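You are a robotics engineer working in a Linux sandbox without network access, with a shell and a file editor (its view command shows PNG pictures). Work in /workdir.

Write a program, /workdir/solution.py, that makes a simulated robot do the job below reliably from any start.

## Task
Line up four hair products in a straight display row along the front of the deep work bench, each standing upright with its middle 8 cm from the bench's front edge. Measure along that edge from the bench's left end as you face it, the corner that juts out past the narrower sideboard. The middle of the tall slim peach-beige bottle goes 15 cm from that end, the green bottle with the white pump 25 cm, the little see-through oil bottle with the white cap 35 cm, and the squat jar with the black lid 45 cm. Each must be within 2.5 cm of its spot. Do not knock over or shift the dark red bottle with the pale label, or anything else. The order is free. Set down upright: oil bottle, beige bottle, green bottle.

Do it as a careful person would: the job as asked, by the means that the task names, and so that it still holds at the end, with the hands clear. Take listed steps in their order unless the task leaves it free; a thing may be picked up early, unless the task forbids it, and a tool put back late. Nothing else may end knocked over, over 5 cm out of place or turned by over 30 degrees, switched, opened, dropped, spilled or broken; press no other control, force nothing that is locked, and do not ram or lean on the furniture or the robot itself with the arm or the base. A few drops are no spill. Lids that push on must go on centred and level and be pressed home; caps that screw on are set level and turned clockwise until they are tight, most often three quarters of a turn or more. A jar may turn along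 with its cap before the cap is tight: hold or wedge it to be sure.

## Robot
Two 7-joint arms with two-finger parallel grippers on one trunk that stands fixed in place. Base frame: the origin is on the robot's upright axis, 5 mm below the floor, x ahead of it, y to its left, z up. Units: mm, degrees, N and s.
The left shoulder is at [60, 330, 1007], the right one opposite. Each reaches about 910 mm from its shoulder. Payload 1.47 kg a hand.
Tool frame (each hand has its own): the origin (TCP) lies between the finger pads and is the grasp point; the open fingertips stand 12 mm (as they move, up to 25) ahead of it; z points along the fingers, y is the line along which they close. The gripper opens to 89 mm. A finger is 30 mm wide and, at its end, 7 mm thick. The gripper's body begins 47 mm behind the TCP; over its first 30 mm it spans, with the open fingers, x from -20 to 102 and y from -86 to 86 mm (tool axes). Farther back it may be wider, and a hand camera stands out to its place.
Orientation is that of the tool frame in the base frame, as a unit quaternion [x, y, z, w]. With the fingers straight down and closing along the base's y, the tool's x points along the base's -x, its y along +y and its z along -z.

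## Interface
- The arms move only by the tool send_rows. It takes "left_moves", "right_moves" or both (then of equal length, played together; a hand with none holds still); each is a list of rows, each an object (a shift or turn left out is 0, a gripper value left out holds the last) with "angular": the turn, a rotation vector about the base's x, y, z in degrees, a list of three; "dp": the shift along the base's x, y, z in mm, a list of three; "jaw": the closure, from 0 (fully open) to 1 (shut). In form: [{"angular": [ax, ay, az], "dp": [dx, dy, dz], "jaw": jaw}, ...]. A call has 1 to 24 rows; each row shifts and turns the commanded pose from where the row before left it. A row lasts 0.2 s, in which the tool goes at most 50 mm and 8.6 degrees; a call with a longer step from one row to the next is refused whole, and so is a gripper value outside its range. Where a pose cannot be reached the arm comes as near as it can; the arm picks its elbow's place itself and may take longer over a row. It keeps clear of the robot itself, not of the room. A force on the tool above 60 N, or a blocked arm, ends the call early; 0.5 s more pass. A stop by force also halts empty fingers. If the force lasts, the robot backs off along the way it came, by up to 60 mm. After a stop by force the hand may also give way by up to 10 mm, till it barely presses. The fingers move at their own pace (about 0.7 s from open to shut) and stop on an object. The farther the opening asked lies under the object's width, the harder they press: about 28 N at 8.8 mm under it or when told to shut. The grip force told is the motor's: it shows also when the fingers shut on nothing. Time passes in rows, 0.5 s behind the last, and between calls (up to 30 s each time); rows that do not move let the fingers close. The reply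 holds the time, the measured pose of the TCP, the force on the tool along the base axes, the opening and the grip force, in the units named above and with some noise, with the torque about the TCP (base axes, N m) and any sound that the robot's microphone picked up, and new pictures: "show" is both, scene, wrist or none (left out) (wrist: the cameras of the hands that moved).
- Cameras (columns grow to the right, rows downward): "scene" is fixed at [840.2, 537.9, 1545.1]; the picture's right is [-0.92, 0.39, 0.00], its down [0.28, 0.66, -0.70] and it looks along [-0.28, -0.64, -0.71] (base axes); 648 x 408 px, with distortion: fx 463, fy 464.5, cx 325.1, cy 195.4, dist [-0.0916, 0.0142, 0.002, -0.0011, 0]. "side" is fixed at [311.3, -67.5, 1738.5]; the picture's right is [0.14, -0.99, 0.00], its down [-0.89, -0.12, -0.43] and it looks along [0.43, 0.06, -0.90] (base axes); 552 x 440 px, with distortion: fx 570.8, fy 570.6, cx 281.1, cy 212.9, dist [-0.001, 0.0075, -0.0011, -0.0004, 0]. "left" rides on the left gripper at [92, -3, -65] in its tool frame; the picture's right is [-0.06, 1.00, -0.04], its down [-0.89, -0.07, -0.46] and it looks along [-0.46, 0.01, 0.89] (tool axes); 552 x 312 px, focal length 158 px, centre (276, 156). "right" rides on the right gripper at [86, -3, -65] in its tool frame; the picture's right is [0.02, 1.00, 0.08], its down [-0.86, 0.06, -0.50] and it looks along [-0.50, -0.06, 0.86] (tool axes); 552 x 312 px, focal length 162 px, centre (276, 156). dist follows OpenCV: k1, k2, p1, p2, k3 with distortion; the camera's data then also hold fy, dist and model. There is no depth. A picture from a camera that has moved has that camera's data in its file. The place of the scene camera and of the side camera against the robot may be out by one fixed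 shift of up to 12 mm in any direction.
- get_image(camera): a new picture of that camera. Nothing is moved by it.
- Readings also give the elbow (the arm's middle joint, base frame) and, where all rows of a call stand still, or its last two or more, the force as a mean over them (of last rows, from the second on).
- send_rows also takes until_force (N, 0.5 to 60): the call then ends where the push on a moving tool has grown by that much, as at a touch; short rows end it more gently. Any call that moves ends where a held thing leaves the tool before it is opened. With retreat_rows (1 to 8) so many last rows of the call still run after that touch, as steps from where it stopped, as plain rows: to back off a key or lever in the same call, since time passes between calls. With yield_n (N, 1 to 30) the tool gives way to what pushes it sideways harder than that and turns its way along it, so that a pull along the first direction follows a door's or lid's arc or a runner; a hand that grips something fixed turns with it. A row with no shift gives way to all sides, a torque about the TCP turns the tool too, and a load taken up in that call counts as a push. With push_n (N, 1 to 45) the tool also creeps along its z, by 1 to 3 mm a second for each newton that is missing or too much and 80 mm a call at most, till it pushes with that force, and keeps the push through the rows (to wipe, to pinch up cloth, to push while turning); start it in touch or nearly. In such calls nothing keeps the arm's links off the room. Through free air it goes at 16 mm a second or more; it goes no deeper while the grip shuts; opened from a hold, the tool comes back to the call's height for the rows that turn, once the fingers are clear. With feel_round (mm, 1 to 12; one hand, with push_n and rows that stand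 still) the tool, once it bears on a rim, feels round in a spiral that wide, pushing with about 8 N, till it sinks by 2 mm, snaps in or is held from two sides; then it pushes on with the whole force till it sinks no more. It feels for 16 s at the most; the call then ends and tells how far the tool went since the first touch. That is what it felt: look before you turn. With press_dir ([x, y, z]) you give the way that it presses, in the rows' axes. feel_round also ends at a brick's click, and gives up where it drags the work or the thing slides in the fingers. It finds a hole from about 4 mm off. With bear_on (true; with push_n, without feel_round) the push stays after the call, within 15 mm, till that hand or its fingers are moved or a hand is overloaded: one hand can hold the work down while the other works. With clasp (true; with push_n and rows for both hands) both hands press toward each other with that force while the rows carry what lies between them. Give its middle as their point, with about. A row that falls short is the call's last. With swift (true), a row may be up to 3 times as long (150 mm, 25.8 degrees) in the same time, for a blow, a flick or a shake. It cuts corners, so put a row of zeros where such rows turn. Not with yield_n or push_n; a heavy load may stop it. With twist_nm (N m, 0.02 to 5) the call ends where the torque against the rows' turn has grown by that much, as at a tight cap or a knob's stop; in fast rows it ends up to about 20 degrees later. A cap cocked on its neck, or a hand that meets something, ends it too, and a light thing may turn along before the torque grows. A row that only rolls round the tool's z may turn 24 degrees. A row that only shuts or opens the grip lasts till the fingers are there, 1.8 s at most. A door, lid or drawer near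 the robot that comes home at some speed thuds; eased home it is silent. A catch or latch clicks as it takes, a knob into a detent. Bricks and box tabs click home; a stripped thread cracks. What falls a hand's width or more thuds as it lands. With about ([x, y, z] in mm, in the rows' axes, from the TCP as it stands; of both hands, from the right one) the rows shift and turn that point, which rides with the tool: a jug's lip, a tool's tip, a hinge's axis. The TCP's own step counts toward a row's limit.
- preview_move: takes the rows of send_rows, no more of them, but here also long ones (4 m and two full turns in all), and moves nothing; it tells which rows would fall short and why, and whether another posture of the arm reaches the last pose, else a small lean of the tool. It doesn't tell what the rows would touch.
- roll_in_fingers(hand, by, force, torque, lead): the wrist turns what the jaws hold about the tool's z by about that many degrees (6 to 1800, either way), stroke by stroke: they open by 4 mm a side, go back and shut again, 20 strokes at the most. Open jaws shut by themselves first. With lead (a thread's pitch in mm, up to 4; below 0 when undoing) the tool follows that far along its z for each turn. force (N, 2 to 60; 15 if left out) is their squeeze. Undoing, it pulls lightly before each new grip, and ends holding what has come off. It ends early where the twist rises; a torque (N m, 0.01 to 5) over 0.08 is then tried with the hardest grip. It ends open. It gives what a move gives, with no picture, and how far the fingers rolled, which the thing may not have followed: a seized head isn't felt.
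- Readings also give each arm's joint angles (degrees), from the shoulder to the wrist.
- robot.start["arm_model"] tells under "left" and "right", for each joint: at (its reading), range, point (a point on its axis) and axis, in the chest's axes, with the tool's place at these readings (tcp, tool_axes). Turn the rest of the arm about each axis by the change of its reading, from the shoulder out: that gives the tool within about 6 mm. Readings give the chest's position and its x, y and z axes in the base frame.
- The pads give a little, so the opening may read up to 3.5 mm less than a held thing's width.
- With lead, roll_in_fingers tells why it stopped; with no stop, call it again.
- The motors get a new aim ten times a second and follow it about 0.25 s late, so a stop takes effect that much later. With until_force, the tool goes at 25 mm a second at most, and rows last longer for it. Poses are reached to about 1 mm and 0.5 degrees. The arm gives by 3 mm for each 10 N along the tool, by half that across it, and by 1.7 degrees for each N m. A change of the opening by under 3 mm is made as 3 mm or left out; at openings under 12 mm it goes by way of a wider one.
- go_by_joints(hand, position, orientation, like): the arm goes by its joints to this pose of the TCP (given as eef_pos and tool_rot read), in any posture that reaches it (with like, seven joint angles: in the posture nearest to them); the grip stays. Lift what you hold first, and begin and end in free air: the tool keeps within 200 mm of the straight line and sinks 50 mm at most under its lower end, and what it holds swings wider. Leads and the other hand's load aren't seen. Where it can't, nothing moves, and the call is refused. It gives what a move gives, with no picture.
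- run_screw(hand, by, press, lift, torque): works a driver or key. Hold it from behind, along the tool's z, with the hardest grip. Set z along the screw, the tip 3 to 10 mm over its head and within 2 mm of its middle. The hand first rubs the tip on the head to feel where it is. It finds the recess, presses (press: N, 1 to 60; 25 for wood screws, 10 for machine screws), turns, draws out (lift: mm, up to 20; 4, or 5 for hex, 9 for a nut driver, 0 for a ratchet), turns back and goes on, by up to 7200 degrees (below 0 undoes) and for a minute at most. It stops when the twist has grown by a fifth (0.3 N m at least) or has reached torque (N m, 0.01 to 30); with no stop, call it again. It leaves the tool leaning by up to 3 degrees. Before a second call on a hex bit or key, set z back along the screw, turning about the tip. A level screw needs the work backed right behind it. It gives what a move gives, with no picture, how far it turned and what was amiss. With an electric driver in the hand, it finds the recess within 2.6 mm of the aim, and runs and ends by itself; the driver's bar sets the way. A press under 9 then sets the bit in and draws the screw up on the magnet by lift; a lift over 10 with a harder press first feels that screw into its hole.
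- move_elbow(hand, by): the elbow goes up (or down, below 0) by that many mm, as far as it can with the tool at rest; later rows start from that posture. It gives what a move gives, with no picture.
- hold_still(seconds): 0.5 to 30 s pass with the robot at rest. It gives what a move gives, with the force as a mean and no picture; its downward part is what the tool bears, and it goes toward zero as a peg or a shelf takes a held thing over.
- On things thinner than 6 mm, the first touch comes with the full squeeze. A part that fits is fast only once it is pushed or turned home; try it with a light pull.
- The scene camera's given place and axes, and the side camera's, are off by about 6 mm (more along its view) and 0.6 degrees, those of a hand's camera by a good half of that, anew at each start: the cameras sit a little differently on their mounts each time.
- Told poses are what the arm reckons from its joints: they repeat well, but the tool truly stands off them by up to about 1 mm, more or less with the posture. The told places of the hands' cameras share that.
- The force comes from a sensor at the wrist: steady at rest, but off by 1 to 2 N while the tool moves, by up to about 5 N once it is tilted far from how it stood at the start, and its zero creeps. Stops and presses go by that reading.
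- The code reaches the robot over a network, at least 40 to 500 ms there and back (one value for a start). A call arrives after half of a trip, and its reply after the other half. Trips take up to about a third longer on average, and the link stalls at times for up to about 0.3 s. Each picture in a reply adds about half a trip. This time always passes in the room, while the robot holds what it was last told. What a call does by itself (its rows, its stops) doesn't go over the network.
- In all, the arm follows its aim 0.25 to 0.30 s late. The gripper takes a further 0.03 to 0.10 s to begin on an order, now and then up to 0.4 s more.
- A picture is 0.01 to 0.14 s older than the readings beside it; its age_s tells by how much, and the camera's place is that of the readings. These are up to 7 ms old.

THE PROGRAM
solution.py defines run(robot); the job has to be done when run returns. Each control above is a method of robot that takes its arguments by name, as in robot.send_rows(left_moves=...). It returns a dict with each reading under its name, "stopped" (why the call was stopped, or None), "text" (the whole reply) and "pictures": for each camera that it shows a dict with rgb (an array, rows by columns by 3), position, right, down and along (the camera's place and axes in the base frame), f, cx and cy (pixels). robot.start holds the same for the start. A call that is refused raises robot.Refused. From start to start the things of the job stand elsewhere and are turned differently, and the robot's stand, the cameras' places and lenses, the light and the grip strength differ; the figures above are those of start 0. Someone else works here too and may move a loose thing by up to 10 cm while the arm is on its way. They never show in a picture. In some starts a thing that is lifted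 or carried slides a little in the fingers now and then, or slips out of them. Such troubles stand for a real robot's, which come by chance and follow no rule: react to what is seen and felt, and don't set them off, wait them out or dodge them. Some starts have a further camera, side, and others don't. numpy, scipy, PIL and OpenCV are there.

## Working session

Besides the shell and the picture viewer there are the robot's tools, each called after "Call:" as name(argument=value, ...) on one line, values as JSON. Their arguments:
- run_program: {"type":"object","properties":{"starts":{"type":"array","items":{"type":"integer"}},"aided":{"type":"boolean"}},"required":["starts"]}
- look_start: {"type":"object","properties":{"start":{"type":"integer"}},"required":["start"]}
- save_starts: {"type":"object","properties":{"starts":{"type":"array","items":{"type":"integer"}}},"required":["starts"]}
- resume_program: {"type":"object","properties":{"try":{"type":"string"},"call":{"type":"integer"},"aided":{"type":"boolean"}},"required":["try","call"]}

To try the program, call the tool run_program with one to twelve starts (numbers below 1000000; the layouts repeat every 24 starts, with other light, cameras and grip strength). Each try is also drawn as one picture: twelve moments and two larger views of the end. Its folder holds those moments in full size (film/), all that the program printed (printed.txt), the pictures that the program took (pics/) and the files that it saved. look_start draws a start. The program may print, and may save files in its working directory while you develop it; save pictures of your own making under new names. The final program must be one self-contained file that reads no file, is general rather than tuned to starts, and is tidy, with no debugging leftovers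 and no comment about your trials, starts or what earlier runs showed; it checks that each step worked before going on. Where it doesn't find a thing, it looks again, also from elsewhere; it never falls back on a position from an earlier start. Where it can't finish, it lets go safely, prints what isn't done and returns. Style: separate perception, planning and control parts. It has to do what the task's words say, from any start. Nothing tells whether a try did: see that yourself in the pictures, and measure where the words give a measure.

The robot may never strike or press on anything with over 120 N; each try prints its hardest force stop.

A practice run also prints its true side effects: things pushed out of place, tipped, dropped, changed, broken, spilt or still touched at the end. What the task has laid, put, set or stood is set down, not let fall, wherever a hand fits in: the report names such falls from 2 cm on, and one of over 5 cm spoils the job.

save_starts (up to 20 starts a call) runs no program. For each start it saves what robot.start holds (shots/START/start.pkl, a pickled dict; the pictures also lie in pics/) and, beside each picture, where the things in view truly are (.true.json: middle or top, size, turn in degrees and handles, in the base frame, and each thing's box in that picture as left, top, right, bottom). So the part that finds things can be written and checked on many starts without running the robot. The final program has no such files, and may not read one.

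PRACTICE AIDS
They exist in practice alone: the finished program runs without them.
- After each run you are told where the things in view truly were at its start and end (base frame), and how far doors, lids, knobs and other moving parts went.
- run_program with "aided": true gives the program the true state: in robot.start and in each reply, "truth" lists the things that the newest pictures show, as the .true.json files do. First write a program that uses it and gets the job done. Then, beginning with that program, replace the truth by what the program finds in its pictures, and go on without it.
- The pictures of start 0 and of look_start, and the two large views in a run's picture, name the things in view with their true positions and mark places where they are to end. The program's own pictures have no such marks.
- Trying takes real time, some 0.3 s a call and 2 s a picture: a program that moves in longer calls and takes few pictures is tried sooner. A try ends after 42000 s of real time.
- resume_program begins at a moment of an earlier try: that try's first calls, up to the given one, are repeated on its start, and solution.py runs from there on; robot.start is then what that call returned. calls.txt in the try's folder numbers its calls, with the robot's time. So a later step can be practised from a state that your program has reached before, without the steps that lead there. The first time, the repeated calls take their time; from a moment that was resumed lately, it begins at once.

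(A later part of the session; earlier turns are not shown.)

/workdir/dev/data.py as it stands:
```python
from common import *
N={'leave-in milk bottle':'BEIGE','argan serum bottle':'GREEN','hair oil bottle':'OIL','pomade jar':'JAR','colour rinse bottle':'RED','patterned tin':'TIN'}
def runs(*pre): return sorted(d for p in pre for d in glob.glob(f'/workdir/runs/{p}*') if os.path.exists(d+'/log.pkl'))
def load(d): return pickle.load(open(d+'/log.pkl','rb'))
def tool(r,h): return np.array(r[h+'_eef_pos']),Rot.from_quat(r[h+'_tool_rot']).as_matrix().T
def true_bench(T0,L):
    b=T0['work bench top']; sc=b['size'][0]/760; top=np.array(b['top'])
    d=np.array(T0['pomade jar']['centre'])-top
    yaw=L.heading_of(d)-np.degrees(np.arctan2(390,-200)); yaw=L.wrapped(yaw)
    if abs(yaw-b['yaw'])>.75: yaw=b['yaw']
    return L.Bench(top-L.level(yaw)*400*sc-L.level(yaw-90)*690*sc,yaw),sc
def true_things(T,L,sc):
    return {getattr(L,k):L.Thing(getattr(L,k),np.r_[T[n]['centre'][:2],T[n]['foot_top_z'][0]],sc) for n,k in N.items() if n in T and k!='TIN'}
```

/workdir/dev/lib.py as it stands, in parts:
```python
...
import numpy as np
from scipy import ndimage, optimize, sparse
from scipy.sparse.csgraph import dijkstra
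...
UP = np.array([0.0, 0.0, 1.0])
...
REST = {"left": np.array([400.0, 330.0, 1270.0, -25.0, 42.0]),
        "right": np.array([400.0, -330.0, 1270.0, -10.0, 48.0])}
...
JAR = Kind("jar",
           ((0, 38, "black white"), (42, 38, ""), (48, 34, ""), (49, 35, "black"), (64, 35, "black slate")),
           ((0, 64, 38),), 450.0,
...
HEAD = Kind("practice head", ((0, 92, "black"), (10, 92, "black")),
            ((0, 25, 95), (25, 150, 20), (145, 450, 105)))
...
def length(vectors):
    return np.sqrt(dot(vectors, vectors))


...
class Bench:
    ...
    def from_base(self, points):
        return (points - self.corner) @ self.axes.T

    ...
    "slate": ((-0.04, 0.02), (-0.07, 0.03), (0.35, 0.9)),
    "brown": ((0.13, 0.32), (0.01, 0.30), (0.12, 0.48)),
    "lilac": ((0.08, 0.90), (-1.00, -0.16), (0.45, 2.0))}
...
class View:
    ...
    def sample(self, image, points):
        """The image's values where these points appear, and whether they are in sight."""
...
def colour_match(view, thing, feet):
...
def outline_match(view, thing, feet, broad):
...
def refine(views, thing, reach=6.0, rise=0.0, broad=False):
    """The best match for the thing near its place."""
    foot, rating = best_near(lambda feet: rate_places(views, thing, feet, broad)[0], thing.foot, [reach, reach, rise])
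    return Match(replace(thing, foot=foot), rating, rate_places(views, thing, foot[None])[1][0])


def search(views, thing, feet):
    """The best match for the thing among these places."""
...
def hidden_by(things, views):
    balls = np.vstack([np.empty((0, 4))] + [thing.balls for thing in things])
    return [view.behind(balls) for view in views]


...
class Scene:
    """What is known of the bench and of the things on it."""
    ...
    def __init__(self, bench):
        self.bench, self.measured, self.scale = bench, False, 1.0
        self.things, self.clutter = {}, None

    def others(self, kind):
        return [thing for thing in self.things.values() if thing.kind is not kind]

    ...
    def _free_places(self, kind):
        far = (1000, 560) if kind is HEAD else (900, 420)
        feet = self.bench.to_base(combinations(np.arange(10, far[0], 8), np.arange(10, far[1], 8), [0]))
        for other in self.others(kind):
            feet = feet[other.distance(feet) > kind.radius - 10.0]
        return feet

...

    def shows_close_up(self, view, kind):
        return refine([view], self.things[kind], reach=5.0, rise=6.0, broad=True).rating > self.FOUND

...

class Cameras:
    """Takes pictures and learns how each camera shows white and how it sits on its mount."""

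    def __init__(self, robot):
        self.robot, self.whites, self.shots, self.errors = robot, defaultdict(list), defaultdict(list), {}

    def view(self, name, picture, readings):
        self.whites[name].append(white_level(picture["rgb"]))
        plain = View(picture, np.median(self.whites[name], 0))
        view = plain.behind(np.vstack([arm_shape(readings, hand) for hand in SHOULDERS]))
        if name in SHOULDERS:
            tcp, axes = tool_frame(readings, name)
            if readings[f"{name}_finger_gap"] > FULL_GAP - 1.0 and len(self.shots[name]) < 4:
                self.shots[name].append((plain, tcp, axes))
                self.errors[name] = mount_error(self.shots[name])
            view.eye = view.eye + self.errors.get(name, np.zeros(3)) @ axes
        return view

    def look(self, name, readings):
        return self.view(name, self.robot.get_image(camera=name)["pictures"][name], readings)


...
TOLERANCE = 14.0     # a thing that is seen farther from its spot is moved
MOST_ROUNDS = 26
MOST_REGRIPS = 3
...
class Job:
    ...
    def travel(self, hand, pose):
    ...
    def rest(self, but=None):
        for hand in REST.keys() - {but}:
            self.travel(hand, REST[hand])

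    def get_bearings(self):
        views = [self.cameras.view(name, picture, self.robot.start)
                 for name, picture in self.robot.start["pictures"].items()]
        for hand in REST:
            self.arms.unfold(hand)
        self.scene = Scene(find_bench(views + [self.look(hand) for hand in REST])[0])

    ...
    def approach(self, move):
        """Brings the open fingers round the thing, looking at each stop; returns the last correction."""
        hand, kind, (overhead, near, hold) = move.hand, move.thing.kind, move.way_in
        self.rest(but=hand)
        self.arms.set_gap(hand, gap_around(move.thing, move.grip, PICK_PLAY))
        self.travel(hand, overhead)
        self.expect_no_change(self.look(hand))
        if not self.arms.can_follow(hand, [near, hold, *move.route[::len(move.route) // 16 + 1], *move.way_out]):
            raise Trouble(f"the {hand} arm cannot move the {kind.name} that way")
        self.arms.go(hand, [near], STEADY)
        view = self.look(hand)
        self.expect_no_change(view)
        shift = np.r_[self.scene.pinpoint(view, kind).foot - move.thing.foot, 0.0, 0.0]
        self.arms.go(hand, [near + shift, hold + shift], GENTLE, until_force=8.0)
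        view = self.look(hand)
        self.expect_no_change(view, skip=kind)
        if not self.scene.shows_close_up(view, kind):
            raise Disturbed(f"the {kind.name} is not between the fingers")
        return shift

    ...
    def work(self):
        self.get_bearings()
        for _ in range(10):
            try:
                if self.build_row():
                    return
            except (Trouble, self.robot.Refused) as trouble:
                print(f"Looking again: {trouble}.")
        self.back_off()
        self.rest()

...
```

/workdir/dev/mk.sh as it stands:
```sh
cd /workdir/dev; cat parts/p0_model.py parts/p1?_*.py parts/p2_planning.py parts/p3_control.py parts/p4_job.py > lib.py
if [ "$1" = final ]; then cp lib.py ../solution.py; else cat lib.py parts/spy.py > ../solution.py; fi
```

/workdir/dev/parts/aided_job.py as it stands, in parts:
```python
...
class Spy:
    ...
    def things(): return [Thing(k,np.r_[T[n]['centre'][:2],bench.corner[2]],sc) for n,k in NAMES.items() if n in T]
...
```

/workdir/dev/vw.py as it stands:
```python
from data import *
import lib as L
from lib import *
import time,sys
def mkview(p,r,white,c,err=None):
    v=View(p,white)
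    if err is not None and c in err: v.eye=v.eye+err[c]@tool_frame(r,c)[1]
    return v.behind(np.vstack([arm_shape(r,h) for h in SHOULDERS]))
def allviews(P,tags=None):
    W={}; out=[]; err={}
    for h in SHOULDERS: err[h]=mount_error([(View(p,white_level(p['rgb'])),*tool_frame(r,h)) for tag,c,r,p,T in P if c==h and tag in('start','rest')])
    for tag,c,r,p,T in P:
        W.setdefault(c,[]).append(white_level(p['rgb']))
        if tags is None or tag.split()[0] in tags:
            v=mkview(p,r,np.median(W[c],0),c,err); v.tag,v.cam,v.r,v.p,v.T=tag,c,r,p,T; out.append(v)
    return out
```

View /workdir/dev/g.png

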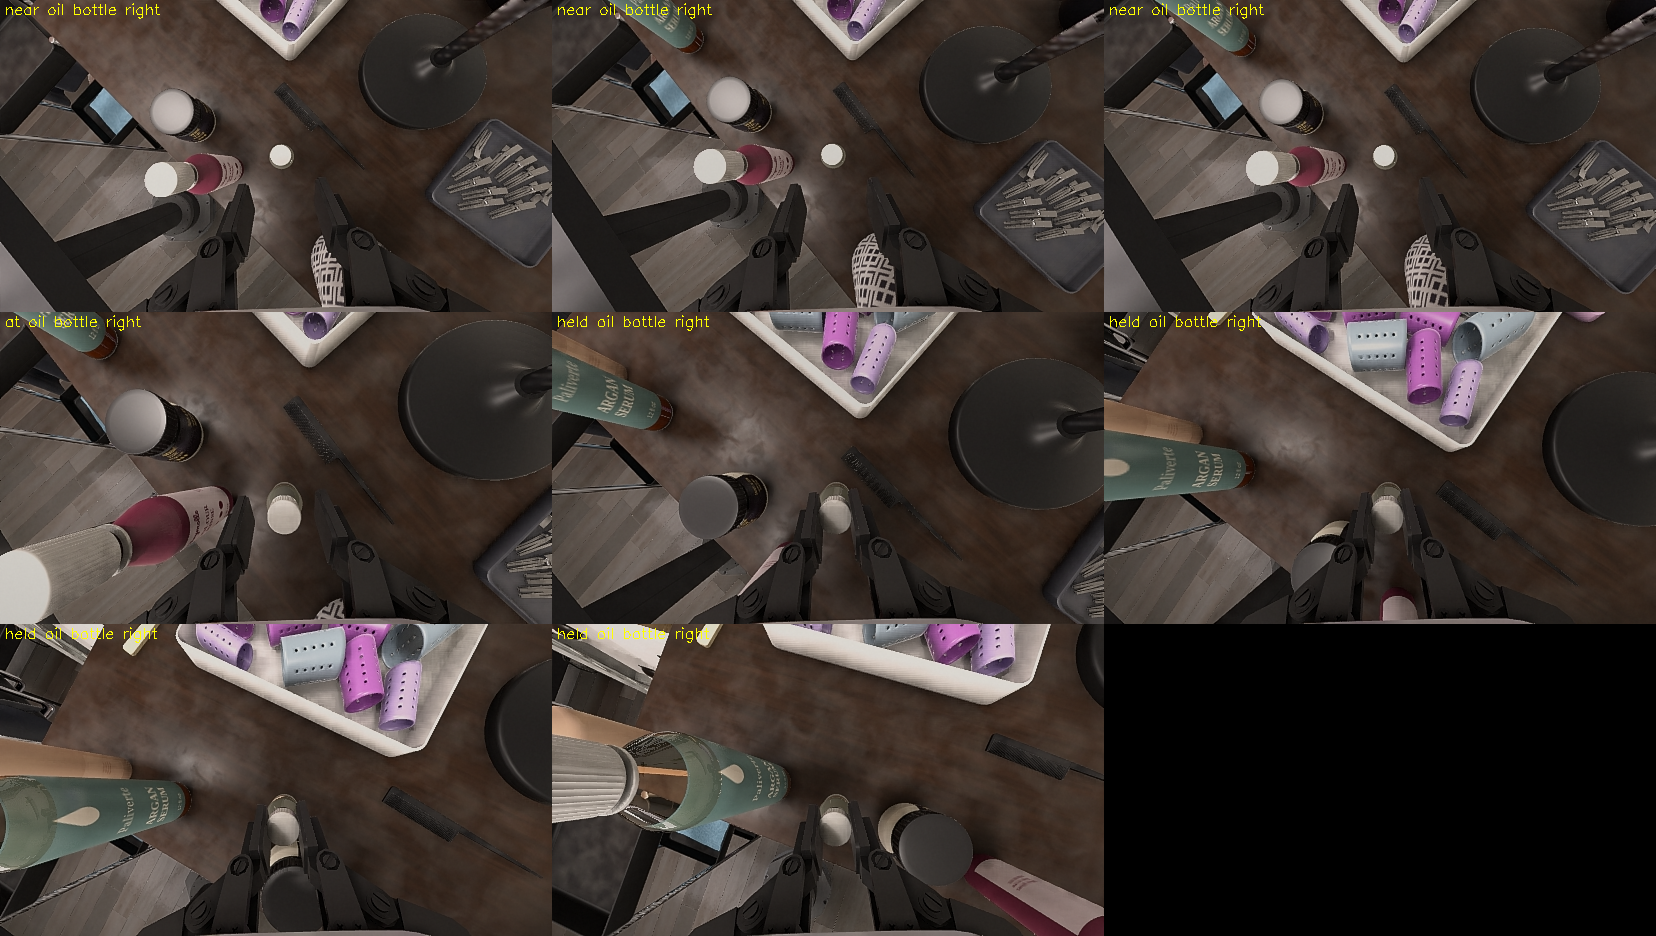

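```bash
cd /workdir/dev && cat > t15.py <<'E'
from vw import *
d=runs(sys.argv[1])[0]
P,C=load(d); tb,sc=true_bench(P[0][4],L); cam=Cameras(None)
for tag,c,r,p,T in P:
    v=cam.view(c,p,r)
    if not tag.startswith(sys.argv[2]): continue
    TT=true_things(T,L,sc); s=Scene(tb); s.things=dict(TT); thing=TT[getattr(L,sys.argv[3])]
    views, feet = hidden_by(s.others(thing.kind), [v]), s._free_places(thing.kind)
    here, best = refine(views, thing), search(views, thing, feet[length(feet - thing.foot) < 130.0])
    print(tag,'here',here.rating.round(2),here.in_sight.round(2),here.thing.foot-thing.foot,'best',best.rating.round(2),best.in_sight.round(2),best.thing.foot-thing.foot,
      colour_match(views[0],thing,thing.foot[None]).ravel().round(2).tolist(),outline_match(views[0],thing,here.thing.foot[None],False).ravel().round(2).tolist(), v.sample(v.tones,(thing.foot+thing.kind.height*UP)[None])[0].round(2).tolist())
E
python t15.py 014_start110 'near oil' JAR; python - <<'E'
import pickle,sys
sys.path.insert(0,'/workdir/dev')
from data import *
for n in pickle.load(open('/workdir/runs/014_start110/notes.pkl','rb')): print(n[0],n[1],n[2],round(n[3],1),round(n[4],3),n[5].get('jar'),n[5].get('oil bottle'))
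E
```

```text
near oil bottle here 0.28 1.0 [1.1 0.4 0. ] best 0.34 1.0 [  9.3 -22.1   0. ] [0.2, 1.0] [0.47, 1.0] [[-0.029999999329447746, -0.05999999865889549, 1.149999976158142]]
near oil bottle here 0.27 1.0 [-2.7  6.5  0. ] best 0.31 1.0 [-15.2  50.9   0. ] [0.15, 1.0] [0.49, 1.0] [[-0.019999999552965164, -0.05999999865889549, 1.0700000524520874]]
near oil bottle here 0.3 1.0 [-3.5  6.   0. ] best 0.33 1.0 [-5.2 12.6  0. ] [0.15, 1.0] [0.46, 1.0] [[-0.019999999552965164, -0.05000000074505806, 1.059999942779541]]
get_bearings 9 [636.4 298.2 811.8] 1.0 1.0 None None
survey 27 [642.2 311.4 801.2] 0.9 0.98 [844.6  22.7 801.2] [ 793.6 -299.8  801.2]
approach 35 [642.2 311.4 801.2] 0.9 0.98 [844.6  22.7 801.2] [ 793.6 -299.8  801.2]
carry 50 [642.2 311.4 801.2] 0.9 0.98 [844.6  22.7 801.2] [ 793.6 -299.8  801.2]
approach 64 [642.2 311.4 801.2] 0.9 0.98 [844.   22.7 801.2] [ 793.6 -299.8  801.2]
carry 76 [642.2 311.4 801.2] 0.9 0.98 [ 729.3 -137.8  801.2] [ 793.6 -299.8  801.2]
approach 89 [642.2 311.4 801.2] 0.9 0.98 [ 731.2 -137.9  801.2] [ 793.6 -299.8  801.2]
survey 109 [642.2 311.4 801.2] 0.9 0.98 [ 729.9 -138.3  801.2] [ 793.6 -299.9  801.2]
approach 118 [642.2 311.4 801.2] 0.9 0.98 [ 729.9 -138.3  801.2] [ 793.6 -299.9  801.2]
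carry 130 [642.2 311.4 801.2] 0.9 0.98 [ 729.9 -138.3  801.2] [ 793.6 -299.9  801.2]
approach 143 [642.2 311.4 801.2] 0.9 0.98 [ 729.9 -138.3  801.2] [ 793.6 -299.9  801.2]
carry 152 [642.2 311.4 801.2] 0.9 0.98 [ 729.9 -138.3  801.2] [ 793.6 -299.9  801.2]
approach 165 [642.2 311.4 801.2] 0.9 0.98 [ 729.9 -138.3  801.2] [ 793.6 -299.9  801.2]
survey 185 [642.2 311.4 801.2] 0.9 0.98 [ 729.5 -138.1  801.2] [ 793.2 -299.9  801.2]
approach 194 [642.2 311.4 801.2] 0.9 0.98 [ 729.5 -138.1  801.2] [ 793.2 -299.3  801.2]
carry 209 [642.2 311.4 801.2] 0.9 0.98 [ 729.5 -138.1  801.2] [728.1 -38.1 801.2]
survey 233 [642.2 311.4 801.2] 0.9 0.98 [ 730.  -138.1  801.2] [728.8 -39.2 801.2]
```

```bash
cd /workdir/dev && python - <<'E'
import re
def sub(f,a,b):
    s=open(f).read(); assert s.count(a)==1,(f,a,s.count(a)); open(f,'w').write(s.replace(a,b))
sub('parts/p0_model.py','ndimage, optimize, sparse','ndimage, sparse')
sub('parts/p0_model.py','(64, 35, "black slate")','(64, 35, "black slate glare")')
sub('parts/p1a_view.py','''    "brown":''','''    "glare": ((-0.04, 0.00), (-0.10, -0.04), (0.8, 2.0)),
    "brown":''')
f='parts/p1c_scene.py'
sub(f,'''        self.things, self.clutter = {}, None
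''','''        self.things, self.clutter, self.missed = {}, None, []
''')
s=open(f).read(); a=s.index('    def shows_close_up'); b=s.index('class Cameras')
s=s[:a]+'''    def _times_missed(self, thing):
        """Notes that a view missed the thing. One that keeps being missed at one place is only hard to see."""
        self.missed.append(thing)
        return sum(other.kind is thing.kind and length(other.foot - thing.foot) < 12.0 for other in self.missed)

    def lacks_close_up(self, view, kind):
        thing = self.things[kind]
        rating = refine([view], thing, reach=5.0, rise=6.0, broad=True).rating
        return rating < self.GONE and self._times_missed(thing) <= 2

    def recheck(self, view, skip=None):
        """The kinds that this view shows to have left their places; they are followed where it shows them."""
        moved = []
        for thing in [thing for thing in self.others(skip) if thing.kind is not HEAD]:
            views, feet = hidden_by(self.others(thing.kind), [view]), self._free_places(thing.kind)
            here, best = refine(views, thing), search(views, thing, feet[length(feet - thing.foot) < 130.0])
            if (best.rating > max(self.SURE, here.rating + 0.15) and best.in_sight > 0.6
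                    and length(best.thing.foot - thing.foot) > 16.0 and self._times_missed(thing) <= 2):
                self.things[thing.kind] = best.thing
                moved.append(thing.kind)
            elif here.in_sight > 0.7 and here.rating < self.GONE and self._times_missed(thing) == 1:
                moved.append(thing.kind)
        return moved


'''+s[b:]
open(f,'w').write(s)
f='parts/p4_job.py'
sub(f,'if not self.scene.shows_close_up(view, kind):','if self.scene.lacks_close_up(view, kind):')
sub(f,'MOST_ROUNDS = 26','MOST_ROUNDS = 14')
sub(f,'for _ in range(10):','for _ in range(MOST_ROUNDS):')
sub(f,'''        for hand in REST.keys() - {but}:
            self.travel(hand, REST[hand])''','''        for hand in REST:
            if hand != but:
                self.travel(hand, REST[hand])''')
E
sh mk.sh; python t15.py 014_start110 'near oil' JAR
cat > ev.py <<'E'
# final errors and unexplained movements
import sys
from data import *
import lib as L
for d in runs(*sys.argv[1:]):
    pics,calls=load(d); T0={}
    for c in calls:
        for k,v in c[4].items(): T0.setdefault(k,v)
    if not T0: continue
    b,sc=true_bench(T0,L); T=calls[-1][4]; s=f'{d[14:]} L{int(d.split("start")[1])%24} sc{sc:.3f}'
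    for n,k in N.items():
        if n not in T: continue
        p=b.from_base(np.array(T[n]['centre']))[:2]
        if k in('RED','TIN'):
            e=np.linalg.norm(p-b.from_base(np.array(T0[n]['centre']))[:2])
            if e>.5: s+=f' {k} MOVED {e:.0f}'
        else: s+=f' {k[0]}{(p-[getattr(L,k).spot,80]).round().astype(int)}'+(' TILT' if T[n]['tilt']>2 else '')
    print(s)
E
python ev.py 014
```

```text
near oil bottle here 0.6 1.0 [-0.4  2.4  0. ] best 0.6 1.0 [-0.2  2.6  0. ] [0.8, 1.0] [0.64, 1.0] [[-0.029999999329447746, -0.05999999865889549, 1.149999976158142]]
near oil bottle here 0.59 1.0 [-2.   1.1  0. ] best 0.59 1.0 [-2.   1.3  0. ] [0.75, 1.0] [0.61, 1.0] [[-0.019999999552965164, -0.05999999865889549, 1.0700000524520874]]
near oil bottle here 0.59 1.0 [-2.   1.5  0. ] best 0.59 1.0 [-2.   1.3  0. ] [0.72, 1.0] [0.66, 1.0] [[-0.019999999552965164, -0.05000000074505806, 1.059999942779541]]
014_start110 L14 sc0.984 B[ 2 -2] G[3 0] O[4 2] J[4 1]
014_start119 L23 sc1.000 B[2 4] G[0 2] O[ 2 -3] J[ 2 11]
```

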